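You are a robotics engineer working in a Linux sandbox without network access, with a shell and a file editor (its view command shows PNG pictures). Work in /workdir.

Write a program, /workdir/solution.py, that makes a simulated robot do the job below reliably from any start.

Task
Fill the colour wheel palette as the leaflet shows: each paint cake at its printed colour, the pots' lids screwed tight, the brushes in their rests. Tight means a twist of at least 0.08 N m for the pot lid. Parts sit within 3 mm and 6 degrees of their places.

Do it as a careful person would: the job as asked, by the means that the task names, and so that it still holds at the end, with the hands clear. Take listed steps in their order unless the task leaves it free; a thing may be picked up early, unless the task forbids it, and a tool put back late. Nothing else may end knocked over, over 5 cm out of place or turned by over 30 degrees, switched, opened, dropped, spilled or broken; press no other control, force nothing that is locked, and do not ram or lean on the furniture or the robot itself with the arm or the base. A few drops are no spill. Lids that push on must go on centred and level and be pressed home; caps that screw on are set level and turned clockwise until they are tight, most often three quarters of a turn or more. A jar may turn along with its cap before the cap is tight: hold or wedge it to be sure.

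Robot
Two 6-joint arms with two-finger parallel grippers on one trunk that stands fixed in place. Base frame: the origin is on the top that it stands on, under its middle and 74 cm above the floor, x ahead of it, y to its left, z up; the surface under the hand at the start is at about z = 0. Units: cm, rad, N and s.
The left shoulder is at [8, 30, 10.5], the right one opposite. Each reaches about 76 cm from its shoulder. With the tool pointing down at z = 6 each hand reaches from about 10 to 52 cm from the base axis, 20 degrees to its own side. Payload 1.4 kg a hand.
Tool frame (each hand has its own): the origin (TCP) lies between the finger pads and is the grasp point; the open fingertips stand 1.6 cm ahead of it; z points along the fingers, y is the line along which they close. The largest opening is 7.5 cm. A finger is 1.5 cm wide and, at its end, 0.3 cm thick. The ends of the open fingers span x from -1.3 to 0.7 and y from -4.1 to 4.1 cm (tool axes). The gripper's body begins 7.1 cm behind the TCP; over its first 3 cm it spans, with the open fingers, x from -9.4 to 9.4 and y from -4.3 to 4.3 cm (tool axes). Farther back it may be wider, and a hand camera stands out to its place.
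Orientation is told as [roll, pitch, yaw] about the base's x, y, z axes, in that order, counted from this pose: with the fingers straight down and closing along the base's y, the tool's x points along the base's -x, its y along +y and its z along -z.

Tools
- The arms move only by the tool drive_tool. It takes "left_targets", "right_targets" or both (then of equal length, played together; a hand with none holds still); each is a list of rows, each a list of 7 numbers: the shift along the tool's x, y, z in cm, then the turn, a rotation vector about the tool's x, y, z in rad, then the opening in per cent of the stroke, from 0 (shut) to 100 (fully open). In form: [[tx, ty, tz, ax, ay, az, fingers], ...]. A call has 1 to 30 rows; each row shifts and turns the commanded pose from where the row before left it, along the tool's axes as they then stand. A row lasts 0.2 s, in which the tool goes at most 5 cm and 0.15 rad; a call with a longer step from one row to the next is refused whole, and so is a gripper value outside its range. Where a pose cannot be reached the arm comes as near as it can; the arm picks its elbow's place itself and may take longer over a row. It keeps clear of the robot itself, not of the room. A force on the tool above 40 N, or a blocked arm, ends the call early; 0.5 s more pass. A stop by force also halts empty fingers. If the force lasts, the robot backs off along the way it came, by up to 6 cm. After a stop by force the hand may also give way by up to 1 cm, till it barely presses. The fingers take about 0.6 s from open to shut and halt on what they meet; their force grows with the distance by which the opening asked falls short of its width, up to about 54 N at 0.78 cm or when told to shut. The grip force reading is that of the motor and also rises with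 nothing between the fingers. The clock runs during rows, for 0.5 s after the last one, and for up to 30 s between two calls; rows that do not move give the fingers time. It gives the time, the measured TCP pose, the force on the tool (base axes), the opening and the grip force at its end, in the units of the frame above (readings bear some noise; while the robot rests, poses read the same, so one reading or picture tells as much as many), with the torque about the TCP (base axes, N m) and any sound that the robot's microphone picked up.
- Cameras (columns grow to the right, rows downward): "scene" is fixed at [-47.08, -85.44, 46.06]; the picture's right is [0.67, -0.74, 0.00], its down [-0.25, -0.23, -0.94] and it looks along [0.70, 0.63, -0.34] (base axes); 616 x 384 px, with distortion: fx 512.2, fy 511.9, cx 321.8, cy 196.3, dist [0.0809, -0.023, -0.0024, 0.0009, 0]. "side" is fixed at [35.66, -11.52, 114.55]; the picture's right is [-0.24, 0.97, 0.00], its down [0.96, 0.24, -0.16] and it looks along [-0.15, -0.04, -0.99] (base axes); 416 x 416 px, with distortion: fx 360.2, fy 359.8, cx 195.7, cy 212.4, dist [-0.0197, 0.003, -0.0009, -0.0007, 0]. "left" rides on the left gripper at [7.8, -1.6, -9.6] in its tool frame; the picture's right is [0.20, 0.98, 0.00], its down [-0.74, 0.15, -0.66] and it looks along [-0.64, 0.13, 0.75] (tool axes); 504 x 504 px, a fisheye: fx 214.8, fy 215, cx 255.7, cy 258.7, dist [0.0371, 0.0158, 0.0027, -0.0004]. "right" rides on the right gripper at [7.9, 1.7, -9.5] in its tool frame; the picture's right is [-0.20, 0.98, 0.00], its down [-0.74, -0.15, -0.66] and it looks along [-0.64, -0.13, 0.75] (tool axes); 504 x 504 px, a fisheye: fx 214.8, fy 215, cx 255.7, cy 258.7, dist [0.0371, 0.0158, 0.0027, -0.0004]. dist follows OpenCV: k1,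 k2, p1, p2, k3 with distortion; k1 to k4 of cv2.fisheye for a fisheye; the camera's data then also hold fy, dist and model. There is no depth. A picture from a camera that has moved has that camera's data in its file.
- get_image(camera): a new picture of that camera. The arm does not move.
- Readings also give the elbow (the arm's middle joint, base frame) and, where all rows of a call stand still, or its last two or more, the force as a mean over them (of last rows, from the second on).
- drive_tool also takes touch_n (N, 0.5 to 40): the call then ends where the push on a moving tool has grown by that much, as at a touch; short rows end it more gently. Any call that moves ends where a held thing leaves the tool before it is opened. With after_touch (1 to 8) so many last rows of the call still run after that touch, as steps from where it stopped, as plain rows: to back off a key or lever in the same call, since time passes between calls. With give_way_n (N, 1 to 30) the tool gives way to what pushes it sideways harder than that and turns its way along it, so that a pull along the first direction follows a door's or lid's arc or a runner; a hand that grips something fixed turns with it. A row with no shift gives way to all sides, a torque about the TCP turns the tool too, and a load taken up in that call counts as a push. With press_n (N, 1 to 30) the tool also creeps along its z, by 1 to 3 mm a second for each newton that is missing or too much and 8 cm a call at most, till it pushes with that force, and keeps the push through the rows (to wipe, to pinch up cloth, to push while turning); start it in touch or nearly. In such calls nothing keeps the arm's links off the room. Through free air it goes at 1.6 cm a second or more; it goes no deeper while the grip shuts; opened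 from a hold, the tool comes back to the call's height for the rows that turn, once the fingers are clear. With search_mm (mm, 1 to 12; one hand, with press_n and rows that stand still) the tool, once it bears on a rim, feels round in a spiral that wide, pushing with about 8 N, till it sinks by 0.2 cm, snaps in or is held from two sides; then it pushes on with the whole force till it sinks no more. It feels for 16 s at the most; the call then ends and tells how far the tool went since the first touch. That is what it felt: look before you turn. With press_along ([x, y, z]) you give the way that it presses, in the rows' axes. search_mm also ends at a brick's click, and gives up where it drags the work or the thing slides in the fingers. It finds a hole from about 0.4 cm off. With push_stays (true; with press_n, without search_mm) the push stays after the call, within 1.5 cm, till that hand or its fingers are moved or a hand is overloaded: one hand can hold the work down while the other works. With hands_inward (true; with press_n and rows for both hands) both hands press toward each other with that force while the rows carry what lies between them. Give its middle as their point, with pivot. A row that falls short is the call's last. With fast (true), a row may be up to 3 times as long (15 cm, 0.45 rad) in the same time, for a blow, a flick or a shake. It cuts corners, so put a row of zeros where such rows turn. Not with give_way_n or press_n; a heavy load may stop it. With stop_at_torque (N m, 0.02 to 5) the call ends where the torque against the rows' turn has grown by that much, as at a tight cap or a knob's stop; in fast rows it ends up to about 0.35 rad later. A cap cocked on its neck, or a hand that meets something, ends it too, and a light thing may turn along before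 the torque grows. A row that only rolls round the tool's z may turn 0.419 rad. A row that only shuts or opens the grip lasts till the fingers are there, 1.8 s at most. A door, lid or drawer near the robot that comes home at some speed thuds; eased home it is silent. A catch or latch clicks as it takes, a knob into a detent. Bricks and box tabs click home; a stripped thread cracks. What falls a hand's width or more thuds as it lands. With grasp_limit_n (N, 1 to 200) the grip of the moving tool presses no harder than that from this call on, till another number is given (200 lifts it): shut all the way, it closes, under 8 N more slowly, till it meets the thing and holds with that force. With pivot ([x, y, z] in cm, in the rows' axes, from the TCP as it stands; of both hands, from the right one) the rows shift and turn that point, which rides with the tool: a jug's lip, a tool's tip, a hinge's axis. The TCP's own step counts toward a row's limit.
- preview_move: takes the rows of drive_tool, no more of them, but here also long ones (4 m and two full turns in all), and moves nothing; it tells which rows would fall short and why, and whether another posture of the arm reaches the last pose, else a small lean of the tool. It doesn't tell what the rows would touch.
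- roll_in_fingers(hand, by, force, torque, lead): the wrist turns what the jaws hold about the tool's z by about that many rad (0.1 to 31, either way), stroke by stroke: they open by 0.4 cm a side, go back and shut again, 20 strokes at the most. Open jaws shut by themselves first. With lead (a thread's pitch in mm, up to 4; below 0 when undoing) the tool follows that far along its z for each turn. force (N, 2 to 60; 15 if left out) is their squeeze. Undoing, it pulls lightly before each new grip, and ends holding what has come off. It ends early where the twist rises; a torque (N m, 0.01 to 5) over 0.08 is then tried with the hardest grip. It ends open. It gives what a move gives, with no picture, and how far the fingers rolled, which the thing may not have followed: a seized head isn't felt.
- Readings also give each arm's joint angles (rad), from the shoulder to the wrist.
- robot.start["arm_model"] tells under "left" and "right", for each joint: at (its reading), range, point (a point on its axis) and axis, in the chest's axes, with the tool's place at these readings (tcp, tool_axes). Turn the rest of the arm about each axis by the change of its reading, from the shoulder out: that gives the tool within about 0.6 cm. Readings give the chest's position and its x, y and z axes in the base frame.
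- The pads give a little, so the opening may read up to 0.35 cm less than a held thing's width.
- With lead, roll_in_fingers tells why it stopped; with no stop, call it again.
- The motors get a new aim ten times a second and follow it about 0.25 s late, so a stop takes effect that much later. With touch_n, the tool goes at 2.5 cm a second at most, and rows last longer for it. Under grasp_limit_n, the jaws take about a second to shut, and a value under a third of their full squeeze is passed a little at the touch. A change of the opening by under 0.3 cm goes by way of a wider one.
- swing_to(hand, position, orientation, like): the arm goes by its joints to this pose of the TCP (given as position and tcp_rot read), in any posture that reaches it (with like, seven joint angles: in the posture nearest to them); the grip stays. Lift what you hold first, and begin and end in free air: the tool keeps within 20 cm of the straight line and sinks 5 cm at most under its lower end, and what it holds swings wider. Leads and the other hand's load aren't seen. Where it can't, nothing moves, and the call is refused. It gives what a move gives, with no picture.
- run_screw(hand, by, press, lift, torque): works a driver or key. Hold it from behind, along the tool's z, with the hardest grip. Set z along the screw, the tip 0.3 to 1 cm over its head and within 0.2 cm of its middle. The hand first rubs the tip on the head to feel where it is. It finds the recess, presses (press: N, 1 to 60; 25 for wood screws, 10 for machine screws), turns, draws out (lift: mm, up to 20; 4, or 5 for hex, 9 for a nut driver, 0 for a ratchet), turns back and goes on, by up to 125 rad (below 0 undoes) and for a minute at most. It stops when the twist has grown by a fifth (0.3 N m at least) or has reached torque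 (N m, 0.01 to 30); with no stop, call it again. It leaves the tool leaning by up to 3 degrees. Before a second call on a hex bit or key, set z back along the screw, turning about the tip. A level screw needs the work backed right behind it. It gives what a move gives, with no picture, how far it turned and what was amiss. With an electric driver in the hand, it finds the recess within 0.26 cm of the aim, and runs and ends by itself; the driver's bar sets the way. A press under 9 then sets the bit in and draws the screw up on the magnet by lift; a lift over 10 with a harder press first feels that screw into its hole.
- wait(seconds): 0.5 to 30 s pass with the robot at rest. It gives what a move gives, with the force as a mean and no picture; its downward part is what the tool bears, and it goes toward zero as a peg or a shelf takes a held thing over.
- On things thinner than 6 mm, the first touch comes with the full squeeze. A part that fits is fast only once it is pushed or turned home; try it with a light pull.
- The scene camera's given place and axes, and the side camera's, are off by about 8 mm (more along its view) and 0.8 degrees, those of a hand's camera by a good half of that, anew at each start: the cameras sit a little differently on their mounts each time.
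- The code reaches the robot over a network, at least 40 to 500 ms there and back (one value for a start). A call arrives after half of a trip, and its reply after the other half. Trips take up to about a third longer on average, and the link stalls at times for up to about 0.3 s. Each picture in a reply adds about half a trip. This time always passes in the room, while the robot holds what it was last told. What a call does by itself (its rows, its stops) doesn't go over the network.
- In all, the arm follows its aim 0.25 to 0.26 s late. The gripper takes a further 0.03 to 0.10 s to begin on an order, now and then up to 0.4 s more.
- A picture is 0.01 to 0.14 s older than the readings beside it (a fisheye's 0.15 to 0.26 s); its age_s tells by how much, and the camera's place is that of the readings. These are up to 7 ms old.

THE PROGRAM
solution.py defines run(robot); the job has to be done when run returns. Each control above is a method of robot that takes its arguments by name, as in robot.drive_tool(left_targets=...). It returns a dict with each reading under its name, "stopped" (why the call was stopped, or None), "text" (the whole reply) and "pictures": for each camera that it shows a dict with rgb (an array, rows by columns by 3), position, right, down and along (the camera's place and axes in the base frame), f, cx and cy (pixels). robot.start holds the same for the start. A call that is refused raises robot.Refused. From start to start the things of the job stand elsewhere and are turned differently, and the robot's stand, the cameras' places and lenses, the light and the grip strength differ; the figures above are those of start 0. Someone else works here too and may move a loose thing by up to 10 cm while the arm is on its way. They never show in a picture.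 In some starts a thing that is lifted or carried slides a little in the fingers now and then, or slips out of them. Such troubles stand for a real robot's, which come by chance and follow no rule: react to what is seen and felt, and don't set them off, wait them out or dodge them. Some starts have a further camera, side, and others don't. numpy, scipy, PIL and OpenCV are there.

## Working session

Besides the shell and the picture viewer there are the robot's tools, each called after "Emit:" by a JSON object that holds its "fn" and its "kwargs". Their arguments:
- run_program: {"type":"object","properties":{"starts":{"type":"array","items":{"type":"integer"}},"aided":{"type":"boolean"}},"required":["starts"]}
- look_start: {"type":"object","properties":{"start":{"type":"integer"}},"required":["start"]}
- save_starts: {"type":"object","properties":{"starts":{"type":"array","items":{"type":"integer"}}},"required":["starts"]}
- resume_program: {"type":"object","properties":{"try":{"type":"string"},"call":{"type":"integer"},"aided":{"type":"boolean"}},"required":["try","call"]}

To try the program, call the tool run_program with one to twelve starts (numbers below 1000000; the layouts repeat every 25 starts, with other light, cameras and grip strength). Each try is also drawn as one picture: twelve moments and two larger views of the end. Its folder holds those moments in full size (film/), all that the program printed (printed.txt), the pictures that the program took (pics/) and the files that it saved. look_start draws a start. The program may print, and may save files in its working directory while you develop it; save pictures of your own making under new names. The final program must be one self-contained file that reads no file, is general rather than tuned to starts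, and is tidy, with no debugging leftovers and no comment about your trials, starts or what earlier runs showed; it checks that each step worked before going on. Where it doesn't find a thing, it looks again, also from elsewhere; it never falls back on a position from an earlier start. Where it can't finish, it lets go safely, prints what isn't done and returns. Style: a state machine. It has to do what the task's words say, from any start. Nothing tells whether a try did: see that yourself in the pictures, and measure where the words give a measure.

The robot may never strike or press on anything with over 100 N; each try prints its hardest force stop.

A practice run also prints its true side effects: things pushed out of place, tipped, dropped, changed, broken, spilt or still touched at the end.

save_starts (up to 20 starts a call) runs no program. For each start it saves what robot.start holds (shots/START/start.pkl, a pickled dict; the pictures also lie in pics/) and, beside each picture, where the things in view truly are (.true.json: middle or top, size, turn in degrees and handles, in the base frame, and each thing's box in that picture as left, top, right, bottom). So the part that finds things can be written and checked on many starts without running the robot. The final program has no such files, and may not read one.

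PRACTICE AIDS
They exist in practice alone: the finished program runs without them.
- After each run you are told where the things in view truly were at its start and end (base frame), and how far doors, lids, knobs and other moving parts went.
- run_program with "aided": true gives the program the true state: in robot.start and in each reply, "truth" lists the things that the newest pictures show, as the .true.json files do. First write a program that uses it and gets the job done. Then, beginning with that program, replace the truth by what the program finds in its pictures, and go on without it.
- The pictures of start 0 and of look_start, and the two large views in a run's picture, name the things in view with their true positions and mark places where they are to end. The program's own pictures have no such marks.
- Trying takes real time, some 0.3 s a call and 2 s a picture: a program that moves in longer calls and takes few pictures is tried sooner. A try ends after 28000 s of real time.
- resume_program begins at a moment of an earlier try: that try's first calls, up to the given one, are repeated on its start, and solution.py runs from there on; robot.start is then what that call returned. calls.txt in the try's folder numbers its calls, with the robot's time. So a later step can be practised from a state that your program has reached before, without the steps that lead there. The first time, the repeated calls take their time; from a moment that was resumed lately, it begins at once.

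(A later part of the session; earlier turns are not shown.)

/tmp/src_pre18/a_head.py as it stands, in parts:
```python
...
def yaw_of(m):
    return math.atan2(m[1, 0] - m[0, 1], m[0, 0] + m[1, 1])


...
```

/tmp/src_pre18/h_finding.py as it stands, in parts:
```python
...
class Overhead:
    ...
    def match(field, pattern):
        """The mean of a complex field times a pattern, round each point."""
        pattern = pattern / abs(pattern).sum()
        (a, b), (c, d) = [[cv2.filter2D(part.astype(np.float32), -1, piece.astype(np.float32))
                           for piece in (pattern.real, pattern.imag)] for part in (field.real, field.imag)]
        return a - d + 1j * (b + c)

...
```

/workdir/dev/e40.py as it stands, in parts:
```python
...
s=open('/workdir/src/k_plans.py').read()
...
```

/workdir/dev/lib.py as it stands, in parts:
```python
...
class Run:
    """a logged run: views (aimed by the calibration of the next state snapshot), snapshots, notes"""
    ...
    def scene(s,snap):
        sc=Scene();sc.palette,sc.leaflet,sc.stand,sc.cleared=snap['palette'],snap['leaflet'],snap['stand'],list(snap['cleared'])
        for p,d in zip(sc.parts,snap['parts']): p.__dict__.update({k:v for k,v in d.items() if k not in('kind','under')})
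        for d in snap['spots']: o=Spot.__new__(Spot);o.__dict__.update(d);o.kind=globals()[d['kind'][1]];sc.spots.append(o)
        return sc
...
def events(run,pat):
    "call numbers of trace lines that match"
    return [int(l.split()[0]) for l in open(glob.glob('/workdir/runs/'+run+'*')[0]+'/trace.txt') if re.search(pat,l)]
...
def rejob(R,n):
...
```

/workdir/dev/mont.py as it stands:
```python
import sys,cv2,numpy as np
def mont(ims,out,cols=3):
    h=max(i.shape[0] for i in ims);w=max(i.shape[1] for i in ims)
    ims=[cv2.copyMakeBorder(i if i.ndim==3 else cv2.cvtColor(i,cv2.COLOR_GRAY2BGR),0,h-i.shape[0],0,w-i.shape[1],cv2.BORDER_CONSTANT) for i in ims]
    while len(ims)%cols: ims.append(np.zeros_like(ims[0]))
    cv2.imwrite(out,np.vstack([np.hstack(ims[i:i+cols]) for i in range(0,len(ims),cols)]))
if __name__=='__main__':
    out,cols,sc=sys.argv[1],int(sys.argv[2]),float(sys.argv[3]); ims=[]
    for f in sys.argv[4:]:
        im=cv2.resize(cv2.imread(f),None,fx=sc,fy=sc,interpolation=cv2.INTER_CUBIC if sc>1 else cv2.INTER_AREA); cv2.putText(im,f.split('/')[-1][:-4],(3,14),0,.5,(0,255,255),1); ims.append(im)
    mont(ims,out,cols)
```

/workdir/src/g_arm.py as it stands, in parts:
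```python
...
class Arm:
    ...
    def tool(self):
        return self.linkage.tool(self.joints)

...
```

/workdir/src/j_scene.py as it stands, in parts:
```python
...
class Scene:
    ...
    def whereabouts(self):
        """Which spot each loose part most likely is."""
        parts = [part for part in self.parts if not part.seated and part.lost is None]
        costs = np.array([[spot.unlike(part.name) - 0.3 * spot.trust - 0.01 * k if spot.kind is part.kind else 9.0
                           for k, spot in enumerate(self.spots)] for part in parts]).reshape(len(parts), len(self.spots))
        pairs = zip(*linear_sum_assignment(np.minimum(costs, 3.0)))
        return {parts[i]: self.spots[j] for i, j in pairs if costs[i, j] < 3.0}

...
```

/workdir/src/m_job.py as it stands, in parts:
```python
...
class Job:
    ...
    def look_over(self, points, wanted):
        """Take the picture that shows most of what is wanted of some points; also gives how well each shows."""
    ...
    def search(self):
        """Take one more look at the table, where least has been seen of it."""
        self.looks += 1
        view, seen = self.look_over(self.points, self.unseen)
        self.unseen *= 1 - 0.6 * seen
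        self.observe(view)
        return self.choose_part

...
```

```bash
cd /workdir && cat src/g_arm.py && cat src/c_models.py
```

```text
# ------------------------------------------------------------------ moving an arm

class Arm:
    """Drives one arm by its joints, leading each by as much as its friction holds it back."""

    FRICTION = np.array([0.005, 0.0144, 0.014, 0.011, 0.012, 0.010])
    LEANING_FRICTION = np.array([0.0, 0.014, 0.0, 0.0, 0.0, 0.0])
    PLAY = np.array([0.0022, 0.0003, 0.0003, 0.0012, 0.0014, 0.0012])
    SCATTER = np.array([0.0016, 0.004, 0.003, 0.0024, 0.0026, 0.0022])
    ZERO = np.array([0, 0, 0, 0, math.pi / 2, 0])
    TIPS = flat(0, 0, FINGER_END)

    def __init__(self, robot, side):
        self.robot, self.side = robot, side
        self.nominal, self.linkage = Linkage(side), Linkage(side)
        self.signs = np.where([1, 0, 0, 0, 1, 1], SIDES[side], 1)
        self.fingers = 100.0
        self.kind = self.hold = self.width = None
        self.sense, self.lessons = np.zeros(6), np.zeros((2, 6))
        self.leads = np.array([-self.FRICTION, self.FRICTION])
        self.read(robot.start)
        self.aim, self.adrift, self.calibrated = self.joints, True, False

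    def read(self, reply):
        """Take the readings; each link stays behind its motor by the play in its gears."""
        motors = (np.delete(reply[self.side + "_joint angles"], 2) - self.ZERO) * self.signs
        self.joints = motors - self.PLAY * self.sense
        self.opening = reply[self.side + "_opening"]
        self.twist = reply[self.side + "_ft_torque"][2]

    @property
    def tool(self):
        return self.linkage.tool(self.joints)

    def body(self):
        load = None if self.kind is None else carry(self.hold, self.kind.hull)
        return Body(self.linkage, max(self.opening, self.fingers * FULL_OPENING / 100), load)

    def look(self):
        picture = self.robot.get_image(camera=self.side)["pictures"][self.side]
        return View(picture, self.side, self.linkage, self.joints, self.opening)

    def rows_to(self, aim, pace, ramp=1):
        """Rows that take the command along the joints' straight way to a new aim, easing in and out."""
        poses = self.nominal.tool(np.linspace(self.aim, aim, 9))
        steps = np.array([between(a, b) for a, b in zip(poses, poses[1:])])
        length = 8 * max(norm(steps[:, :3]).max() / pace, norm(steps[:, 3:]).max() / 0.14)
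        speeds = np.ones(1) / ramp
        while speeds.sum() < length:
            count = np.arange(1, len(speeds) + 2)
            speeds = np.minimum(np.minimum(count, count[::-1]) / ramp, 1)
        shares = np.r_[0, speeds.cumsum() / speeds.sum()]
        poses = self.nominal.tool(self.aim + np.outer(shares, aim - self.aim))
        self.aim = aim
        return [[*map(float, between(a, b)), self.fingers] for a, b in zip(poses, poses[1:])]

    def still(self, count=1):
        return [[0.0] * 6 + [self.fingers]] * count

    def drive(self, rows, **options):
        for first in range(0, len(rows), 30):
            reply = self.robot.drive_tool(**{self.side + "_targets": rows[first:first + 30]}, **options)
            self.read(reply)
            if reply["stopped"] or "out of reach" in reply["text"]:
                self.aim, self.adrift = self.joints, True
                raise Setback("the %s arm fell short: %s" % (self.side, reply["stopped"] or "out of reach"))

    def anchor(self):
        """Rows are steps from the last command; after a stop, set that command anew where the arm stands."""
        tool = self.nominal.tool(self.joints)
        try:
            reply = self.robot.swing_to(
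                hand=self.side, position=tool[:3, 3].tolist(),
                orientation=Rotation.from_matrix(tool[:3, :3] @ TOOL_DOWN).as_euler("xyz").tolist(),
                like=np.insert(self.joints * self.signs + self.ZERO, 2, 0.0).tolist())
        except self.robot.Refused:
            return
        self.aim, self.adrift = self.joints, bool(reply["stopped"])
        self.read(reply)

    def can_follow(self, route):
        """Ask whether the robot would let the arm go a way; a posture that it would not is barred."""
        path = np.concatenate([steps_between(a, b) for a, b in zip([self.aim] + route, route)])
        path = path[np.linspace(0, len(path) - 1, min(len(path), 31)).round().astype(int)]
        poses = self.nominal.tool(path)
        rows = [[*map(float, between(a, b)), self.fingers] for a, b in zip(poses, poses[1:])]
        short = re.search(r"fall short: rows? (\d+)", self.robot.preview_move(**{self.side + "_targets": rows})["text"])
        if short:
            self.linkage.barred.append(path[min(int(short[1]), len(rows))])
        return not short

    def rows_through(self, path, pace, ramp=1):
        """Rows through a list of joint angles. A joint that is not to move rests on half its lead."""
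        here, rows = self.joints, []
        for there in path:
            if not np.isfinite(there).all():
                raise Setback("the place is out of reach")
            moving = abs(there - here) > 0.0007
            self.sense = np.where(moving, np.sign(there - here), self.sense)
            friction = (self.leads[1] - self.leads[0]) / 2 + self.LEANING_FRICTION * np.sin(there)
            lead = self.leads.mean(0) + self.sense * np.where(moving, 1.0, 0.5) * friction
            if ramp == 1 and abs(here + lead - self.aim).max() > 0.012 and abs(there - here).max() > 0.015:
                rows += self.rows_to(here + lead, 4.5)
            rows += self.rows_to(np.clip(there + lead, self.nominal.low, self.nominal.high), pace, ramp)
            here = there
        return rows

    def creep(self, path, pace=1.2, learn=True):
        """Follow a short path slowly, and learn from where it ends how much lead the joints need."""
        last = ([self.joints] + path)[-2]
        self.drive(self.rows_through(path, pace) + self.still())
        taught = np.array([self.sense < 0, self.sense > 0]) & (abs(path[-1] - last) > 0.0007) & learn
        self.lessons += taught
        self.leads += taught * np.clip(path[-1] - self.joints, -0.012, 0.012) / np.minimum(self.lessons + 1, 4)
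        ways = np.array([[-1], [1]])
        self.leads = ways * (self.FRICTION + np.clip(ways * self.leads - self.FRICTION, -0.009, 0.016))

    def trim(self, goal, point, twist):
        """Correct a point's pose with those few joints that promise the smallest miss."""
        def miss(joints):
            now = self.linkage.tool(joints) @ point
            return np.r_[goal[:3, 3] - now[:3, 3], turn_of(goal[:3, :3] @ now[:3, :3].T)] * (1, 1, 0.4, 0.8, 0.8, twist)

        error = miss(self.joints)
        slopes = np.array([error - miss(self.joints + 0.001 * axis) for axis in np.eye(6)]) / 0.001
        least, best = error @ error, None
        for chosen in map(list, itertools.chain(*[itertools.combinations(range(6), n) for n in (1, 2, 3, 4)])):
            steps = np.zeros(6)
            steps[chosen] = np.linalg.lstsq(slopes[chosen].T, error, rcond=0.01)[0]
            jump = np.maximum(2 * self.PLAY - abs(steps), 0) * (steps * self.sense < 0)
            scatter = np.hypot(self.SCATTER * np.minimum(0.6 + abs(steps) / 0.015, 1), jump) * norm(slopes)
            expected = np.square(error - steps @ slopes).sum() + 0.7 * np.square(scatter[chosen]).sum()
            if expected < least and self.linkage.room(self.joints + steps) > 0.025:
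                least, best = expected, steps
        return norm(error), best

    def settle(self, goal, point, within, twist=0.3, tries=3):
        """Bring a point that rides on the tool to a pose."""
        for _ in range(tries):
            error, steps = self.trim(goal, point, twist)
            if error < within or steps is None:
                break
            self.creep([self.joints + steps])

    def line(self, start, shift):
        """Joint angles along a straight shift of the tool."""
        count = math.ceil(norm(shift) / 1.5)
        path = [moved_joints(self.linkage, start, shift * k / count) for k in range(1, count + 1)]
        return [joints for joints in path if np.isfinite(joints).all()] or [start]

    def rise(self, height):
        """Lift the hand straight up; it goes on after a stop, as this is the way out of trouble."""
        top = self.tool[2, 3] + height
        for _ in range(3):
            try:
                return self.creep(self.line(self.joints, (top - self.tool[2, 3]) * UP), 1.6, False)
            except Setback:
                continue

    def travel(self, goal, solids):
        """Go to a posture; an empty hand also stays above whatever may lie about unseen."""
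        if self.adrift:
            self.anchor()
        wider = Solids(solids.items + [LOW_THINGS] * (self.kind is None))
        for _ in range(8):
            if self.linkage.room(goal) < 0:
                break
            route = find_route(self.body(), self.joints, goal, wider, solids)
            if self.can_follow(route):
                self.lessons = np.minimum(self.lessons, 2)
                return self.drive(self.rows_through(route, 4.6 if self.kind is None else 1.8, 3) + self.still(3))
        raise Setback("the place is out of reach")

    def open_to(self, opening):
        self.fingers = float(np.clip(100 * opening / FULL_OPENING, 0, 100))

    def work_fingers(self, **options):
        """Move the fingers where the hand stands; a stop on the way does not end that."""
        for _ in range(3):
            try:
                return self.drive(self.still(2), **options)
            except Setback:
                continue

    def spread(self, opening):
        self.open_to(opening)
        self.work_fingers()

    def shut(self, force):
        self.fingers = 0.0
        self.work_fingers(grasp_limit_n=force)

    def holds(self):
        return self.kind is not None and abs(self.opening - self.width + 0.15) < 0.5


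def outlooks(side, count=7000):
    """A wide choice of tool poses from which a hand's camera looks down on the table."""
    draw = np.random.default_rng(SIDES[side] + 1).uniform
    swing, radius = draw(-2.4, 2.4, count), draw(12, 56, count)
    rotation = (about(2, swing) @ about(1, math.pi - draw(-0.4, 0.8, count))
                @ about(0, draw(-0.35, 0.35, count)) @ about(2, draw(-1.8, 1.8, count)))
    position = np.c_[radius * np.cos(swing), radius * np.sin(swing), draw(8.5, 20, count)]
    linkage = Linkage(side)
    joints = solve_joints(pose(position, rotation))
    downward = (rotation @ linkage.lens[:3, 2])[:, 2] < -0.3
    return joints[downward & (linkage.room(joints) > 0.08)]


def sharpness(linkage, joints, points):
    """For each posture and point: the cm of table per pixel with which the camera would see it."""
    tools = linkage.tool(joints)
    local = carry(inv(tools), points)
    shown = in_frame(linkage.mount, local) & past_hand(linkage.mount[:3, 3], local, FULL_OPENING, 0.8)
    return np.where(shown, grain((tools @ linkage.mount)[:, None, :3, 3], points), np.inf)

# ------------------------------------------------------------------ the hand and the kit

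FINGER_FRONT, FINGER_END = 0.65, 1.6
FINGER_THICK = ((-5.5, -3.6, -2.4, -1.4, 1.3, 1.6), (2.5, 1.68, 1.16, 0.72, 0.26, 0.22))
FINGER_BACK = ((-5.0, -2.4, -0.8, 0.6, 1.3, 1.6), (-9.0, -4.15, -2.5, -1.44, -0.7, -0.55))
FULL_OPENING = 7.5


def finger_shape(opening):
    """The outline of the open fingers; they are darker than what lies behind them."""
    shape = Shape(PALE)
    for side in (1, -1):
        outer = [(FINGER_FRONT, opening / 2 + np.interp(z, *FINGER_THICK), z) for z in (1.3, -1.4, -2.4, -3.6)]
        inner = [(x, opening / 2 + y, z) for x, y, z in
                 ((-0.62, 0.0, 1.3), (-1.44, 0.02, 0.6), (-2.5, 0.04, -0.8), (-4.15, 0.19, -2.4))]
        for line, outward in ((outer, side), (inner, -side)):
            line = np.array(line) * (1, side, 1)
            for a, b in zip(line, line[1:]):
                count = round(norm(b - a) / 0.25)
                shape.add(a + np.outer((np.arange(count) + 0.5) / count, b - a), unit(b - a), (0, outward, 0))
        shape.add([(0.5, side * (opening / 2 + 0.15), FINGER_END)] * 2, (0, 1, 0), (0.5, 0, 0.7))
    return shape


BOARD_HALF, BOARD_TOP = (16.5, 14.2), 1.2
WHEEL = np.array([-5.0, 2.2])
WHEEL_COLOURS = ("red", "orange", "yellow", "green", "teal", "blue", "purple", "pink")
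WELLS = {name: WHEEL + 7.2 * np.array([math.cos(k * math.pi / 4), math.sin(k * math.pi / 4)])
         for k, name in enumerate(WHEEL_COLOURS)}
WELLS.update(black=WHEEL + (8.8, 8.8), white=WHEEL + (-8.8, 8.8),
             grey=WHEEL + (-8.8, -8.8), brown=WHEEL + (8.8, -8.8))
POT_SOCKETS = ((11.8, 10.0), (11.8, 2.2))
SPONGE_SOCKET = (11.8, -5.2)
BRUSH_RESTS, REST_HEIGHT = ((-3.5, -10.05), (-3.5, -12.55)), 2.27


def palette_shape():
    shape = Shape(PALE)
    points, normals = outline(BOARD_HALF[0] - 0.08, BOARD_HALF[1] - 0.08, 0.3, 0.8)
    shape.add(points + (0, 0, BOARD_TOP - 0.08), np.cross(UP, normals), -3 * normals, -normals)
    shape.add(points + (0, 0, 0.08), np.cross(UP, normals), UP, normals)
    shape.top(4.68, 4.68, 4.68, BOARD_TOP, WHEEL, -0.5, 0.6)
    for name, well in WELLS.items():
        shape.rim(1.94, 1.94, 1.94, 0.23, BOARD_TOP + 0.7, well)
        if name in ("black", "brown"):
            shape.top(0.8, 0.8, 0.8, BOARD_TOP, well, -0.5, 0.35)
    shape.rim(2.82, 2.82, 2.82, 0.27, BOARD_TOP + 0.7, WHEEL)
    for socket in POT_SOCKETS:
        shape.rim(2.34, 2.34, 0.05, 0.23, BOARD_TOP + 1.4, socket)
    shape.rim(2.74, 1.85, 0.05, 0.23, BOARD_TOP + 0.8, SPONGE_SOCKET)
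    shape.solid(*BOARD_HALF, 0.0, 0.0, BOARD_TOP)
    for well in WELLS.values():
        shape.solid(2.17, 2.17, 2.17, BOARD_TOP, BOARD_TOP + 0.7, flat(*well))
    shape.solid(3.1, 3.1, 3.1, BOARD_TOP, BOARD_TOP + 0.7, flat(*WHEEL))
    for socket in POT_SOCKETS:
        shape.solid(2.6, 2.6, 0.0, BOARD_TOP, BOARD_TOP + 1.4, flat(*socket))
    shape.solid(3.0, 2.1, 0.0, BOARD_TOP, BOARD_TOP + 0.8, flat(*SPONGE_SOCKET))
    for (x, y), end in itertools.product(BRUSH_RESTS, (-4.0, 4.0)):
        shape.solid(0.3, 0.95, 0.0, BOARD_TOP, BOARD_TOP + 1.2, flat(x + end, y))
    return shape


def leaflet_shape():
    """The leaning sheet: its foot runs along x, and it leans back toward y."""
    shape = Shape(PALE)
    sheet = pose((0, 0, 0.35), about(0, math.radians(60))) @ flat(0, 14.9)
    points, normals = outline(21.15, 14.9, 0.05, 0.6)
    normals = normals @ sheet[:3, :3].T
    shape.add(carry(sheet, points), np.cross(sheet[:3, 2], normals), -normals)
    return shape.solid(21.3, 15.2, 0.0, -1.0, 0.3, sheet).solid(21.3, 9.0, 0.0, 0.0, 0.5, flat(0, 9.0))


def block(a, b, corner, height):
    eased = a - 0.03, b - 0.03, corner - 0.03
    shape = Shape().top(*eased, height - 0.03).foot(*eased, 0.03).underside(*eased)
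    return shape.wall(a, b, corner, 0.0, height).solid(a, b, corner, 0.0, height)


def cake_shape():
    """A round cake of paint in a low pale pan."""
    shape = Shape().top(1.66, 1.66, 1.66, 1.78).foot(1.72, 1.72, 1.72, 0.52, PAINT).foot(1.78, 1.78, 1.78, 0.03, PALE)
    return shape.underside(1.78, 1.78, 1.78, PALE).wall(1.72, 1.72, 1.72, 0.55, 1.8).solid(1.75, 1.75, 1.75, 0.0, 1.8)


def dish_shape():
    shape = Shape().top(2.63, 2.63, 2.63, 1.98).top(2.42, 2.42, 2.42, 1.98, inward=-0.35).foot(2.66, 2.66, 2.66, 0.03)
    return shape.underside(2.66, 2.66, 2.66).wall(2.69, 2.69, 2.69, 0.0, 2.0).solid(2.7, 2.7, 2.7, 0.0, 2.0)


def lid_shape():
    return block(2.07, 2.07, 2.07, 1.5).underside(1.84, 1.84, 1.84, CREASE)


def pot_shape():
    shape = block(2.2, 2.2, 0.5, 3.6).top(1.73, 1.73, 1.73, 4.97)
    shape.top(1.38, 1.38, 1.38, 4.97, inward=-0.35)
    return shape.wall(1.75, 1.75, 1.75, 3.6, 5.0).solid(1.75, 1.75, 1.75, 3.6, 5.0)


BRUSH_BANDS = ((-8.95, -0.15), (4.93, 0.65), (7.15, 0.36), (9.0, 0.0))


def brush_shape():
    """A brush about its middle, with the bristles toward x; its bands are the handle, the ferrule and the bristles."""
    profile = ((-9.0, 0.2), (-7.0, 0.42), (-5.0, 0.5), (5.0, 0.5), (7.2, 0.36), (7.9, 0.4), (9.25, 0.02))
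    shape = Spindle(profile, ((5.0, -1), (7.2, 1), (-9.0, 1)))
    return shape.solid(0.5, 0.5, 0.5, -9.0, 9.0, pose(rotation=about(1, math.pi / 2)))


PALETTE, LEAFLET = palette_shape(), leaflet_shape()
BRUSH_STAND = Shape().solid(5.0, 3.2, 0.0, 0.0, 0.4)
BRUSH_STAND.solid(0.3, 2.6, 0.0, 0.0, 1.7, flat(4.0, 0)).solid(0.3, 2.6, 0.0, 0.0, 1.7, flat(-4.0, 0))
STAND_HEIGHT, STAND_SPACING = 1.5, 3.15


class Kind:
    """A kind of part: its shape and colours, the turns that leave it as it is, and how it is held.

    tips is the height of the fingertips on it; rim is how deep it sinks into its place.
    """

    def __init__(self, shape, colours, turns, width, tips, rim, ways=(0.0,), axis=2):
        self.shape, self.colours, self.width, self.tips, self.rim, self.ways = shape, colours, width, tips, rim, ways
        self.turns = pose(rotation=about(axis, turns))
        self.round = axis == 2 and len(turns) > 4
        self.twist = 0.5 if self.round else 2.5
        frame, a, b, corner, low, high = shape.solids[0]
        ring = outline(a, b, corner, 0.9)[0]
        levels = np.linspace(low, high, max(2, round((high - low) / 1.5)))
        self.hull = carry(frame, np.concatenate([ring + z * UP for z in levels]))
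        self.middle = self.hull.mean(0)
        self.height = max([0.0] + list(shape.lines[:, 0, 2]))
        self.floor, self.usual = (0.0, 0.0) if axis == 2 else (width / 2, STAND_HEIGHT)

    def grip(self, pitch, way):
        """The tool's pose in the part's frame, with the fingers' lowest corner at its set height."""
        corner = FINGER_FRONT * abs(math.sin(pitch))
        fingers = pose((min(0.45 * math.tan(pitch), 0.6), 0, self.tips + corner), about(1, -pitch) @ TOOL_DOWN)
        return flat(0, 0, 0, way) @ fingers @ flat(0, 0, -FINGER_END)


# Colours are told against the table's, as logs: brightness, red over green, blue over green.
PAINTS = dict(pink=(0.02, 0.73, 0.72), red=(-0.45, 1.0, 0.22), orange=(-0.21, 0.51, -0.52), yellow=(0.0, 0.01, -1.08),
              green=(-0.47, -0.89, -0.44), teal=(-0.27, -1.1, 0.29), blue=(-0.35, -0.48, 0.95),
              purple=(-0.29, 0.26, 0.99), grey=(-0.04, -0.15, 0.27), brown=(-0.57, 0.21, 0.01),
              black=(-0.83, -0.14, 0.28), white=(0.56, -0.16, 0.26))
ALL_ROUND = np.radians(np.arange(0, 360, 10))
CAKE = Kind(cake_shape(), PAINTS, ALL_ROUND, 3.4, 0.85, 0.7)
DISH = Kind(dish_shape(), dict(dish=(0.25, -0.13, 0.2)), ALL_ROUND, 5.4, 0.9, 0.7)
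SPONGE = Kind(block(2.55, 1.7, 0.2, 2.15), dict(sponge=(0.06, 0.01, -0.42)), (0.0, math.pi), 3.4, 1.0, 0.8,
              (0.0, math.pi / 2))
BRUSH = Kind(brush_shape(), dict(brush=(-0.4, -0.52, 0.1)), np.radians(np.arange(-45, 46, 5)), 1.0, -0.5, 0.7,
             (0.0, math.pi), axis=0)
POT = Kind(pot_shape(), dict(pot=(0.13, -0.31, 0.34)), np.radians((0, 90, 180, 270)), 4.4, 1.9, 1.4)
LID = Kind(lid_shape(), dict(lid=(-0.42, -0.39, 0.59)), ALL_ROUND, 4.15, 0.35, 1.0)


class Part:
    """A part of the kit, with its place in the palette's frame; lost tells where one that fell was last known."""

    def __init__(self, name, kind, at, height=BOARD_TOP, under=None):
        self.name, self.kind, self.seat, self.under = name, kind, flat(*at, height), under
        self.seated, self.lost, self.setbacks, self.drags, self.turned = False, None, 0, 0, 0.0


def kit():
    """The parts, in the order of the leaflet's steps."""
    pots = [Part("pot", POT, at) for at in POT_SOCKETS]
    return ([Part(name, CAKE, WELLS[name]) for name in PAINTS]
            + [Part("dish", DISH, WHEEL), Part("sponge", SPONGE, SPONGE_SOCKET)]
            + [Part("brush", BRUSH, at, REST_HEIGHT) for at in BRUSH_RESTS] + pots
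            + [Part("lid", LID, at, BOARD_TOP + POT.height - LID.rim, pot) for at, pot in zip(POT_SOCKETS, pots)])
```

```bash
cd /workdir/dev && cat t56.py; grep -n "sponge" ../runs/021_start302/trace.txt | head -12 | cut -c1-160; python t56.py 021_start302:417,437,448,468,483 && python - <<'E'
from lib import *
R=Run('021_start302')
for n in list(range(417,421))+list(range(437,441))+list(range(448,452))+list(range(468,472))+[483,484,485]:
    nm,kw,r=R.calls[n];print(n,nm,r.get('right_position'),r.get('right_wrist_force'),r.get('right_opening'))
E
```

```text
from lib import *
ims=[]
for a in sys.argv[1:]:
    r,ns=a.split(':');R=Run(r if '_' in r else '019_start'+r)
    for n in ns.split(','):
        n=min(R.byn,key=lambda k:abs(k-int(n)));v=R.at(n);im=(255*(np.clip(v.pic['rgb'][:400,:,::-1],0,255)/255)**.75).astype('u1').copy();cv2.putText(im,'%s %d %s'%(r,n,v.d['state']['name']),(5,18),0,.6,(0,255,255),2);ims.append(im)
save(ims,3)
289:356 713    drag sponge right 11.6 [-1.719 -1.149  0.   ] [ 0.923 -0.092 -0.375] [ 80.323 -37.419   1.075]
290:356 713 reach sponge right
291:360 725 drag sponge right
293:366 739 choose_part sponge right
294:366 739    drag sponge right 9.0 [-2.079 -1.389  0.   ] [ 0.884 -0.108 -0.454] [ 78.183 -38.864   1.075]
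295:366 739 reach sponge right
296:369 744 drag sponge right
298:375 757 choose_part sponge right
299:375 757    drag sponge right 7.7 [-2.079 -1.389  0.   ] [ 0.882 -0.128 -0.454] [ 75.201 -40.056   1.075]
300:375 757 reach sponge right
301:378 761 drag sponge right
303:383 773 choose_part sponge right
417 get_image None None None
418 drive_tool [39.46, -30.27, 4.03] [-2.6, 0.9, 4.4] 5.12
419 drive_tool [39.6, -30.06, 3.95] [-4.3, 0.4, 5.9] 5.12
420 drive_tool [39.48, -29.99, 5.06] [-0.1, 0.1, -2.2] 5.12
437 get_image None None None
438 drive_tool [39.5, -30.29, 4.06] [-4.0, -0.2, 6.6] 5.12
439 drive_tool [39.76, -30.03, 3.95] [-4.0, -1.1, 7.8] 5.12
440 drive_tool [39.6, -29.91, 5.07] [0.1, -0.2, -1.6] 5.12
448 get_image None None None
449 drive_tool [39.62, -30.11, 4.18] [-4.5, -0.6, 6.9] 5.12
450 drive_tool [39.86, -29.89, 4.1] [-4.3, -1.4, 7.2] 5.12
451 drive_tool [39.71, -29.79, 5.26] [-1.3, -0.5, -2.5] 5.12
468 get_image None None None
469 drive_tool [39.16, -30.44, 3.88] [-3.6, 0.8, 5.9] 5.12
470 drive_tool [39.27, -30.28, 4.0] [-4.3, -1.0, 7.4] 5.12
471 drive_tool [39.12, -30.18, 4.98] [-1.1, 0.1, -2.5] 5.12
483 get_image None None None
484 drive_tool [39.89, -29.88, 4.04] [-4.9, 1.1, 4.5] 5.12
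485 drive_tool [40.1, -29.69, 3.99] [-4.2, -0.5, 5.8] 5.12
```

View /workdir/v/a.png

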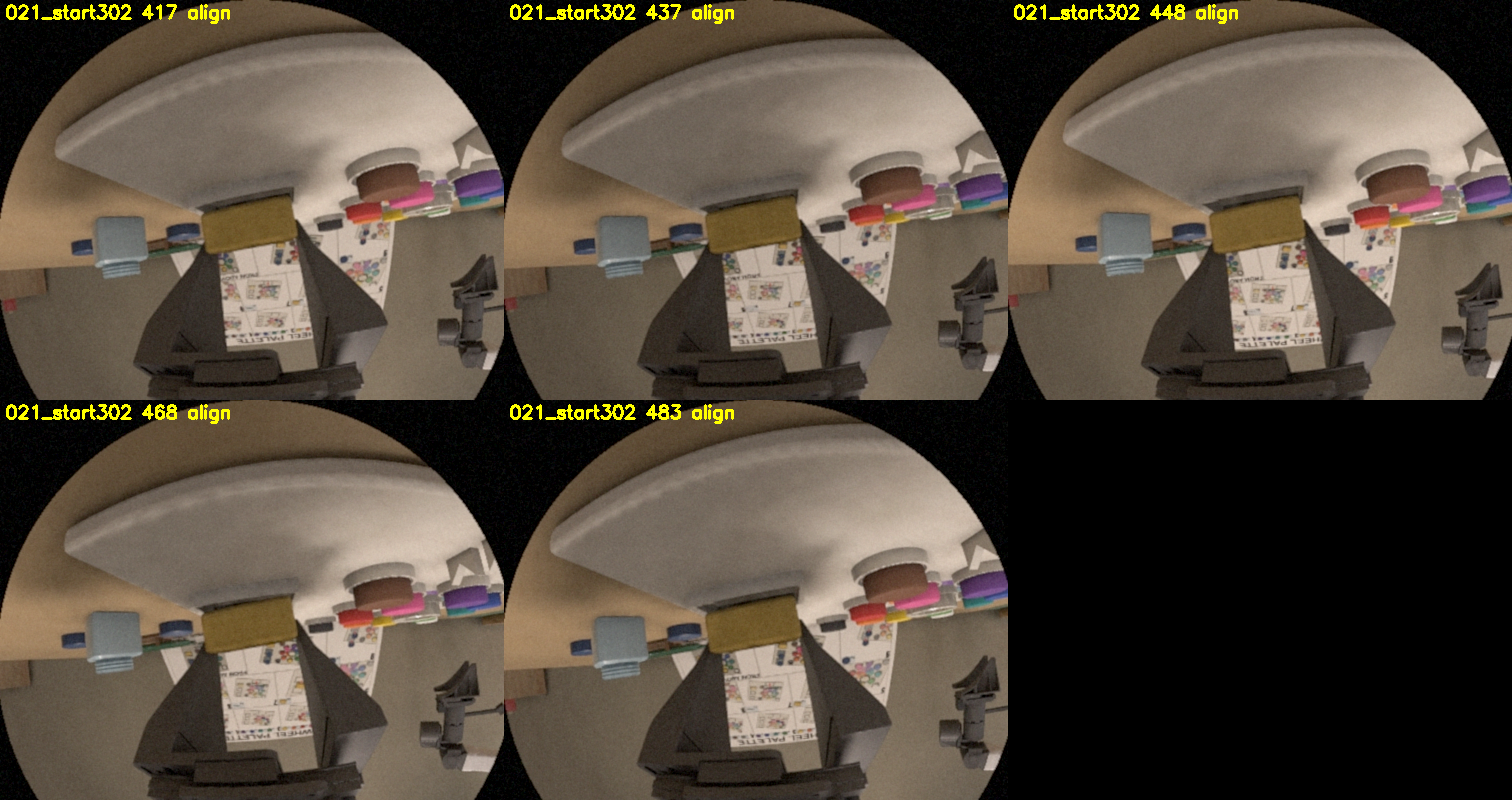

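```bash
cd /workdir && python - <<'E'
import glob,re,collections
S=collections.defaultdict(lambda:[0,0,0])
for f in sorted(glob.glob('runs/019_start*/trace.txt')+glob.glob('runs/02[01]_start*/trace.txt')):
    cur=None;n=0
    def flush():
        if cur and n: S[cur][0]+=1;S[cur][1]+=n>1;S[cur][2]+=n>2
    for l in open(f):
        m=re.search(r'plan (\w+) \w+ final (\w+) cost (\S+) pitch (\S+)',l)
        if m:
            flush();n=0;k=m[1] if m[1] in('dish','sponge','brush','pot','lid') else 'cake';cur=(k,int(m[4]))
        if re.match(r'\d+ \d+ insert',l): n+=1
    flush()
for k in sorted(S): print(k,S[k],end='; ')
E
grep -h -A3 -B3 "no clear way" runs/021_start327/trace.txt | cut -c1-140 | head -50; cat src/f_paths.py
```

```text
('brush', -10) [38, 0, 0]; ('brush', 0) [2, 0, 0]; ('brush', 10) [35, 0, 0]; ('brush', 20) [9, 0, 0]; ('cake', -10) [69, 1, 1]; ('cake', 10) [195, 2, 0]; ('cake', 20) [91, 2, 0]; ('cake', 30) [28, 1, 0]; ('cake', 38) [15, 1, 0]; ('cake', 45) [3, 0, 0]; ('dish', -10) [6, 0, 0]; ('dish', 10) [4, 0, 0]; ('dish', 20) [11, 0, 0]; ('dish', 30) [13, 2, 0]; ('dish', 50) [1, 0, 0]; ('lid', -10) [1, 0, 0]; ('lid', 0) [10, 0, 0]; ('lid', 10) [44, 7, 1]; ('lid', 20) [5, 0, 0]; ('lid', 30) [3, 0, 0]; ('pot', -10) [4, 4, 4]; ('pot', 0) [4, 2, 2]; ('pot', 10) [56, 3, 3]; ('pot', 20) [10, 3, 3]; ('pot', 30) [2, 0, 0]; ('sponge', -30) [1, 0, 0]; ('sponge', -20) [2, 1, 0]; ('sponge', -10) [4, 0, 0]; ('sponge', 10) [15, 2, 0]; ('sponge', 20) [2, 0, 0]; ('sponge', 30) [3, 0, 0]; ('sponge', 38) [1, 1, 0]; ('sponge', 50) [2, 2, 2]; 92 198 search None left
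95 205 choose_part None left
95 205 search None left
95 205    !! Setback('no clear way for the arm') 
95 205 recover None left
96 217 choose_part None left
96 217 search None left
102 252 choose_part None left
102 252 search None left
102 252    !! Setback('no clear way for the arm') 
102 252 recover None left
103 263 choose_part None left
103 263 search None left
103 263    !! Setback('no clear way for the arm') 
103 263 recover None left
104 273 choose_part None left
104 273 search None left


# ------------------------------------------------------------------ keeping clear

class Setback(Exception):
    """A step did not go as it should."""


FIXTURES = [(np.eye(4), 6.1, 6.1, 6.1, 0.0, 4.5), (np.eye(4), 5.0, 5.0, 5.0, 0.0, 9.5),
            (pose(8.0 * UP, about(1, -0.3)), 3.0, 3.0, 3.0, 0.0, 70.0)]
FIXTURES += [item for y in (-30.0, 30.0) for item in ((flat(6.0, y), 3.7, 10.0, 0.0, 0.0, 0.3),
                                                      (flat(6.0, y), 4.6, 4.6, 4.6, 0.0, 13.0))]
KEEP_OUTS = [(flat(6.0, y), 4.4, 11.0, 0.5, 0.0, 6.7) for y in (-30.0, 30.0)]
LOW_THINGS = (np.eye(4), 200.0, 200.0, 0.0, 0.0, 4.0)


def finger_balls(opening):
    balls = []
    for z in (1.47, 1.1, 0.6, 0.0, -0.8, -1.7, -2.8, -4.0, -5.4):
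        radius, back = np.interp(z, *FINGER_THICK) / 2, np.interp(z, *FINGER_BACK)
        count = math.ceil((FINGER_FRONT - back) / max(0.55, 3.2 * radius)) + 1
        balls += [(x, side * (opening / 2 + radius), z, radius) for side in (1, -1)
                  for x in np.linspace(back + radius, FINGER_FRONT - radius, count)]
    return np.array(balls)


class Body:
    """An arm as balls (x, y, z, radius) that ride on its links, with what it holds."""

    UPPER = np.array([(0, 0, z, radius) for z, radius in ((13, 4.3), (17.5, 4.5), (22, 5.2), (26.4, 5.8))])
    FORE = np.array([(0.245 * z - 6.2, 0, z, 5.0) for z in (1.5, 6, 11, 16, 21, 25.2)])
    WRIST = np.array([(-5.0, 0, 7.3, 4.0), (-7.5, 0, 7.3, 4.0), (0, 0, 4.0, 4.0)])
    RAIL = [(x, y, -7.4, 2.3) for x in (-7.6, -4.4, -1.0) for y in (-2.6, 0.0, 2.6)]
    BARREL = [(-4.4, 0, z, 3.7) for z in (-10.5, -13.5, -16.7)]

    def __init__(self, linkage, opening, load=None):
        self.linkage = linkage
        aside = linkage.lens[1, 3]
        camera = [(8.4, aside * 1.05, -10.3, 1.9), (5.0, aside * 0.8, -11.0, 1.3), (1.8, aside * 0.5, -11.4, 1.5)]
        held = np.zeros((0, 4)) if load is None else np.c_[load, np.zeros(len(load))]
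        self.groups = (self.UPPER, self.FORE, self.WRIST,
                       np.concatenate([self.RAIL, self.BARREL, camera, finger_balls(opening), held]))
        self.radii = np.concatenate([group[:, 3] for group in self.groups])

    def centres(self, joints):
        frames = self.linkage.frames(joints)
        return np.concatenate([carry(f, group[:, :3]) for f, group in zip(frames, self.groups)], -2)

    def solids(self, joints):
        """The arm as a few upright cans, for the other arm to keep clear of."""
        big = self.radii > 1.0
        return [(pose(centre), radius, radius, radius, -radius, radius)
                for centre, radius in zip(self.centres(joints)[big], self.radii[big])]

    def gaps(self, joints, solids):
        """Each ball's gap to the solids, the table and the arm's own upper link."""
        centres = self.centres(joints)
        gaps = np.minimum(solids.gap(centres, 10.0), centres[..., 2])
        hand = len(self.UPPER) + len(self.FORE) + len(self.WRIST)
        local = carry(inv(self.linkage.frames(joints)[0]), centres[..., hand:, :])
        from_shoulder = norm(local) - 5.8
        local[..., 2] -= np.clip(local[..., 2], 0.0, UPPER_ARM)
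        gaps[..., hand:] = np.minimum(gaps[..., hand:], np.minimum(norm(local) - 4.4, from_shoulder))
        return gaps - self.radii

    def clearance(self, joints, solids):
        return self.gaps(joints, solids).min(-1)


JOINT_MARGIN = 0.05


def moved_joints(linkage, joints, shift):
    """Joints for a shift of the tool; where the wrist is at its stop, the tool leans instead."""
    found = linkage.joints(shifted(linkage.tool(joints), shift))
    return np.clip(found, linkage.low + JOINT_MARGIN, linkage.high - JOINT_MARGIN)


def waypoints(linkage, joints, other):
    """Postures above a posture and drawn in from it, also swung round to another one's side."""
    outward = (linkage.tool(joints)[:3, 3] - linkage.base[:3, 3]) * (1, 1, 0)
    radius, found = norm(outward), []
    for rise, limits in ((2, (0, 99)), (4, (0, 99)), (7, (0, 99)), (3, (0, radius - 4)), (6, (0, radius - 9)),
                         (5, (24, 32)), (9, (24, 32)), (8, (18, 21)), (12, (18, 21)), (8, (12, 14)), (3, (15, 18))):
        change = np.clip(radius, *limits) - radius
        via = moved_joints(linkage, joints, unit(outward) * change + rise * UP)
        found += [np.r_[swing, via[1:]] for swing in (via[0], other[0], via[0] - 0.2, via[0] + 0.2)]
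    return [via for via in found if linkage.room(via) > 0]


def detours(linkage, joints):
    """Postures swung aside from a posture or drawn far in there, also with the camera turned to either side."""
    tools = [flat(radius, 0, height) @ pose(rotation=about(1, pitch) @ about(2, roll) @ TOOL_DOWN)
             for radius, height, pitch in ((15, 14, 0.0), (18, 12, -0.3)) for roll in (-1.6, 0, 1.6)]
    raised = moved_joints(linkage, joints, 4 * UP)
    found = [np.r_[joints[0] + swing, via[1:]] for swing in (-0.4, 0.0, 0.4)
             for via in [raised, raised * (1, 1, 1, 1, 0, 0), *solve_joints(np.array(tools))]]
    return [via for via in found if linkage.room(via) > 0]


def steps_between(a, b):
    return np.linspace(a, b, int(norm((b - a) * JOINT_WEIGHTS) / 1.2) + 4)


def shortest_way(nodes, clear):
    """The shortest clear way from the first posture to the second, by way of any others."""
    costs = norm((nodes[:, None] - nodes) * JOINT_WEIGHTS) + 8.0
    checked = set()
    while True:
        lengths, before = dijkstra(costs, indices=0, return_predecessors=True)
        if not np.isfinite(lengths[1]):
            return None
        order = [1]
        while order[0]:
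            order.insert(0, before[order[0]])
        for a, b in zip(order, order[1:]):
            if (a, b) not in checked and not clear(steps_between(nodes[a], nodes[b])).all():
                costs[a, b] = costs[b, a] = np.inf
                break
            checked.add((a, b))
        else:
            return list(nodes[order[1:]])


def groped_way(start, goal, clear):
    """Postures on a way out of a tight spot, found by growing a tree of random steps from each end."""
    random = np.random.default_rng(int(1e6 * abs(start).sum()))
    trees = [[start]], [[goal]]

    def reach(tree, target):
        branch = tree[norm((np.array([way[-1] for way in tree]) - target) * JOINT_WEIGHTS).argmin()]
        steps = steps_between(branch[-1], target)
        free = np.r_[clear(steps), False].argmin()
        if free == len(steps):
            tree.append(branch + [target])
        elif free > 2 and clear(steps_between(branch[-1], steps[free - 2])).all():
            tree.append(branch + [steps[free - 2]])
        return free == len(steps)

    for count in range(1500):
        tree, other = trees[count % 2], trees[1 - count % 2]
        target = tree[random.integers(len(tree))][-1] + random.normal(size=6) * random.uniform(1, 9) / JOINT_WEIGHTS
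        if reach(tree, target) and reach(other, target):
            return tree[-1][1:] + other[-1][1:-1]
    return []


def find_route(body, start, goal, solids, lower_solids):
    """A clear way for the arm as a list of joint angles; if need be, a tighter one past fewer solids."""
    linkage = body.linkage
    ends = linkage.tool(np.array([start, goal]))[:, :3, 3]
    least_room = min(JOINT_MARGIN, linkage.room(start), linkage.room(goal)) - 1e-6

    def test(obstacles, margin, slope):
        end_gaps = body.gaps(np.array([start, goal]), obstacles)

        def clear(joints):
            away = norm(linkage.tool(joints)[:, None, :3, 3] - ends)
            needed = np.minimum((end_gaps - 0.25 + slope * away[..., None]).min(1), margin)
            return (body.gaps(joints, obstacles) > needed).all(1) & (linkage.room(joints) > least_room)
        return clear

    vias = waypoints(linkage, start, goal) + waypoints(linkage, goal, start)
    more = vias + detours(linkage, start) + detours(linkage, goal)
    for clear, nodes in ((test(solids, 1.8, 0.2), vias), (test(lower_solids, 1.4, 0.12), more)):
        nodes = np.reshape(nodes, (-1, 6))
        route = shortest_way(np.r_[[start, goal], nodes[clear(nodes)]], clear)
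        if route is not None:
            return route
    route = shortest_way(np.array([start, goal] + groped_way(start, goal, clear)), clear)
    if route is None:
        raise Setback("no clear way for the arm")
    return route
```

```bash
cd /workdir && python - <<'E'
import glob,re,collections
for f in sorted(glob.glob('runs/019_start*/trace.txt')+glob.glob('runs/02[01]_start*/trace.txt')):
    cur=None;n=[]
    def flush():
        if cur and len(n)>1 and cur[0] in('pot','sponge'): print(f[5:17],cur,n)
    for l in open(f):
        m=re.search(r'plan (\w+) (\w+) final (\w+) cost (\S+) pitch (\S+)',l)
        if m:
            flush();n=[];cur=m.groups()
        m=re.match(r'(\d+) \d+ insert (\w+)',l)
        if m: n.append(m[1]+m[2][0])
    flush()
E
cd dev; python - <<'E'
from lib import *
for name,ns in (('021_start327',(95,102,103)),):
  R=Run(name)
  for n in ns:
    sn=[s for s in R.states if s['n']==n and s['name']=='search'][-1]['snap'];job=rejob(R,n);job.unseen=sn['unseen'].astype(float)
    job.look_from=lambda arm,j:(arm,j)
    (arm,j),seen=job.look_over(job.points,job.unseen)
    print(n,arm.side,arm.joints,arm.tool[:3,3],'->',j,arm.linkage.tool(j)[:3,3],job.scene.leaflet[:3,3],yaw_of(job.scene.leaflet))
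E
```

```text
019_start162 ('sponge', 'right', 'True', '4.9', '-20') ['353s', '364s']
019_start168 ('sponge', 'right', 'True', '2.8', '10') ['462s', '481s']
019_start170 ('pot', 'right', 'True', '1.6', '10') ['645p', '670p', '699p', '712p', '745p']
019_start170 ('pot', 'right', 'True', '1.9', '-10') ['786p', '815p', '835p', '860p', '889p']
019_start170 ('pot', 'right', 'True', '1.9', '-10') ['936p', '999p', '1012p', '1030p', '1045p']
019_start170 ('pot', 'left', 'True', '2.3', '20') ['1079p', '1091p', '1112p', '1133p', '1144p']
019_start170 ('pot', 'left', 'True', '1.7', '10') ['1179p', '1200p', '1216p', '1228p', '1241p']
019_start170 ('pot', 'left', 'True', '1.9', '0') ['1271p', '1292p', '1299p', '1316p', '1341p']
019_start170 ('pot', 'left', 'True', '1.9', '-10') ['1366p', '1385p', '1414p', '1429p', '1449p']
019_start170 ('pot', 'left', 'True', '2.1', '10') ['1484p', '1493p', '1510p', '1523p', '1531p']
019_start170 ('pot', 'left', 'True', '2.1', '-10') ['1561p', '1572p', '1584p', '1597p', '1610p']
019_start170 ('pot', 'right', 'True', '2.6', '20') ['1644p', '1653p', '1666p', '1678p', '1684p']
019_start170 ('pot', 'right', 'True', '2.5', '0') ['1716p', '1736p', '1761p', '1778p', '1807p']
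019_start170 ('pot', 'right', 'True', '2.8', '20') ['1845p', '1862p', '1875p', '1942p', '1959p']
020_start182 ('sponge', 'right', 'True', '2.8', '10') ['385s', '394s']
021_start302 ('sponge', 'right', 'True', '8.7', '50') ['417s', '437s', '448s', '468s', '483s']
021_start319 ('sponge', 'right', 'True', '5.8', '38') ['376s', '387s']
021_start327 ('sponge', 'right', 'True', '8.9', '50') ['543s', '555s', '573s', '586s']
95 left [-1.656  0.272  1.564  0.594  0.045  1.5  ] [  6.242 -19.978  15.524] -> [-2.474  0.362  1.471  1.278 -0.091  1.388] [-18.405   2.493   9.924] [ 55.375 -10.739   0.   ] -0.7631108718898448
102 right [-0.991 -0.225  1.967  1.4    0.002  0.003] [ 15.719 -44.526  13.899] -> [-0.78  -0.067  2.079  1.306  0.103  0.256] [ 17.941 -42.276   8.727] [ 55.375 -10.739   0.   ] -0.7631108718898448
103 right [-0.991 -0.225  1.967  1.4    0.002  0.003] [ 15.719 -44.526  13.899] -> [-0.78  -0.067  2.079  1.306  0.103  0.256] [ 17.941 -42.276   8.727] [ 55.375 -10.739   0.   ] -0.7631108718898448
```

```bash
cd /workdir && cat src/j_scene.py; awk '$1>=84 && $1<=125' runs/021_start327/trace.txt | grep -v "choose_part" | cut -c1-110 | head -40; grep -h -B2 "no clear way" runs/021_start315/trace.txt | cut -c1-100; cd dev; python - <<'E'
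from lib import *
for name,ns in (('021_start327',(95,96,102,103,104)),('021_start315',events('021_start315','no clear way'))):
  R=Run(name)
  for n in ns:
    sn=[s for s in R.states if s['n']==n and s['name']=='search'][-1]['snap'];job=rejob(R,n);job.unseen=sn['unseen'].astype(float)
    a=job.arm;print(n,a.side,a.joints,a.tool[:3,3],len(job.scene.spots),[p.name for p in job.scene.parts if p not in job.scene.whereabouts()])
E
```

```text
# ------------------------------------------------------------------ what is known of the table

WORK_REACH = 61.0


class Scene:
    """The palette, the leaflet and the parts, where they were last seen."""

    def __init__(self):
        self.palette = self.leaflet = self.stand = None
        self.parts, self.spots, self.cleared = kit(), [], []

    def furniture(self):
        return self.surroundings() + ([] if self.palette is None else PALETTE.solids_at(self.palette))

    def surroundings(self):
        items = list(FIXTURES)
        if self.palette is not None:
            if self.leaflet is None:
                for aside in (-14.0, 14.0):
                    items += LEAFLET.solids_at(behind_palette(self.palette) @ flat(aside, 1.0))
            else:
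                items += LEAFLET.solids_at(self.leaflet)
            items.append((self.wall() @ flat(0, 10.0), 150.0, 10.0, 0.0, 0.0, 150.0))
            items += [(self.palette @ flat(side * (WORK_REACH + 25.0), 0), 20.0, 150.0, 0.0, 0.0, 30.0) for side in (1, -1)]
        return items

    def wall(self):
        return behind_palette(self.palette) @ flat(0, 22.0) if self.leaflet is None else self.leaflet @ flat(0, 20.0)

    def seated(self, without=None, palette=None):
        palette = self.palette if palette is None else palette
        return [item for part in self.parts if part.seated and part is not without
                for item in part.kind.shape.solids_at(palette @ part.seat)]

    def things(self, without=None, stand=True):
        items = BRUSH_STAND.solids_at(self.stand) if stand and self.stand is not None else []
        spots = [s for s in self.spots if not (isinstance(without, Spot) and s.overlaps(without))]
        return items + self.seated(without) + [item for s in spots for item in s.solids()]

    def fall(self, hulls, without=None):
        """How far each cloud of points may sink till it meets the table or a thing on it."""
        x, y, z = np.moveaxis(hulls, -1, 0)
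        ground = np.zeros(x.shape)
        solids = Solids(PALETTE.solids_at(self.palette) + self.things(without))
        for k, (frame, half) in enumerate(zip(solids.frames, solids.half)):
            over = solids.gap_to(k, np.stack([x, y, np.full(x.shape, frame[2, 3])], -1)) < 0
            ground[over] = np.maximum(ground[over], frame[2, 3] + abs(frame[2, :3]) @ half)
        return (z - ground).min(-1)

    def observe(self, view, arms=(), settled=None):
        """Bring the list of loose parts up to date with a picture; one of them may be settled already."""
        fixed = self.furniture() + self.seated() + list(arms)
        found = [spot for spot in detect(view, Solids(fixed)) if self.within(spot.middle)]
        for old in list(self.spots):
            near = sorted(filter(old.overlaps, found), key=lambda new: norm(new.middle - old.middle))
            same = [new for new in near if new.kind is old.kind and norm(new.colour - old.colour) < 0.6]
            top = old.place[:3, 3] + old.kind.height * UP + np.r_[np.eye(3), -np.eye(3)] * (1.5, 1.5, 0)
            others = Solids(fixed + [item for s in self.spots if s is not old for item in s.solids()])
            if old.fallen or old is settled:
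                found = [new for new in found if new not in near]
            elif same:
                old.merge(same[0])
                found.remove(same[0])
            elif view.shows(top, 0.4).all() and not others.hide(view.eye, top, 0.5).any():
                old.trust -= np.interp(grain(view.eye, old.middle), (0.1, 0.17), (1.3, 0.0))
            elif near:
                old.trust -= 0.5
        self.spots = [spot for spot in self.spots if spot.trust > 0] + found
        for a, b in itertools.combinations([s.place for s in self.spots if s.kind is BRUSH and not s.fallen], 2):
            if abs(norm(a[:3, 3] - b[:3, 3]) - STAND_SPACING) < 0.8:
                self.stand = flat(*(a + b)[:2, 3] / 2, 0.0, yaw_of(a))

    def whereabouts(self):
        """Which spot each loose part most likely is."""
        parts = [part for part in self.parts if not part.seated and part.lost is None]
        costs = np.array([[spot.unlike(part.name) - 0.3 * spot.trust - 0.01 * k if spot.kind is part.kind else 9.0
                           for k, spot in enumerate(self.spots)] for part in parts]).reshape(len(parts), len(self.spots))
        pairs = zip(*linear_sum_assignment(np.minimum(costs, 3.0)))
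        return {parts[i]: self.spots[j] for i, j in pairs if costs[i, j] < 3.0}

    def within(self, points):
        """Which points belong to the work place; what lies beyond it is not to be gone near."""
        return (norm(points - self.palette[:3, 3]) < WORK_REACH) & (carry(inv(self.wall()), points)[..., 1] < 0)

    def table_points(self, step=4.0):
        """Points of the table at which a part may lie."""
        points = np.stack(np.meshgrid(np.arange(-24, 86, step), np.arange(-100, 60, step), [1.0]), -1).reshape(-1, 3)
        return points[self.within(points) & (Solids(self.furniture()).gap(points) > 0.6)]
84 182 search None right
89 193 search None left
92 198 search None left
95 205 search None left
95 205    !! Setback('no clear way for the arm') 
95 205 recover None left
96 217 search None left
102 252 search None left
102 252    !! Setback('no clear way for the arm') 
102 252 recover None left
103 263 search None left
103 263    !! Setback('no clear way for the arm') 
103 263 recover None left
104 273 search None left
111 299 search None right
114 305 search None right
117 311    plan pink left final False cost 5.4 pitch -10 [ 2.385 16.573  0.9  ] 
117 311 reach pink right
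121 320    !! Setback('the left arm fell short: out of reach') 
121 320 recover pink left
122 321    plan pink left final False cost 5.5 pitch 0 [ 2.385 16.573  0.9  ] 
122 321 reach pink left
202 372 choose_part None left
202 372 search None left
202 372    !! Setback('no clear way for the arm') 
--
203 386 choose_part None left
203 386 search None left
203 386    !! Setback('no clear way for the arm') 
95 left [-1.656  0.272  1.564  0.594  0.045  1.5  ] [  6.242 -19.978  15.524] 20 ['dish']
96 left [-1.656  0.272  1.503  0.662  0.045  1.502] [  6.23  -19.891  16.935] 20 ['dish']
102 left [-2.386  0.024  1.778  0.962  0.258  1.704] [-20.858   3.985  13.338] 20 ['dish']
103 left [-2.388  0.026  1.698  1.036  0.258  1.706] [-20.988   3.973  15.316] 20 ['dish']
104 left [-2.388  0.037  1.611  1.116  0.258  1.706] [-21.004   3.965  17.168] 20 ['dish']
202 left [-2.256 -0.255  2.192  0.813 -0.205 -1.573] [-14.822   7.956  10.105] 15 ['pink', 'red', 'orange', 'yellow', 'green', 'pot']
203 left [-2.255 -0.265  2.121  0.893 -0.203 -1.573] [-14.799   7.985  12.046] 15 ['pink', 'red', 'orange', 'yellow', 'green', 'pot']
```

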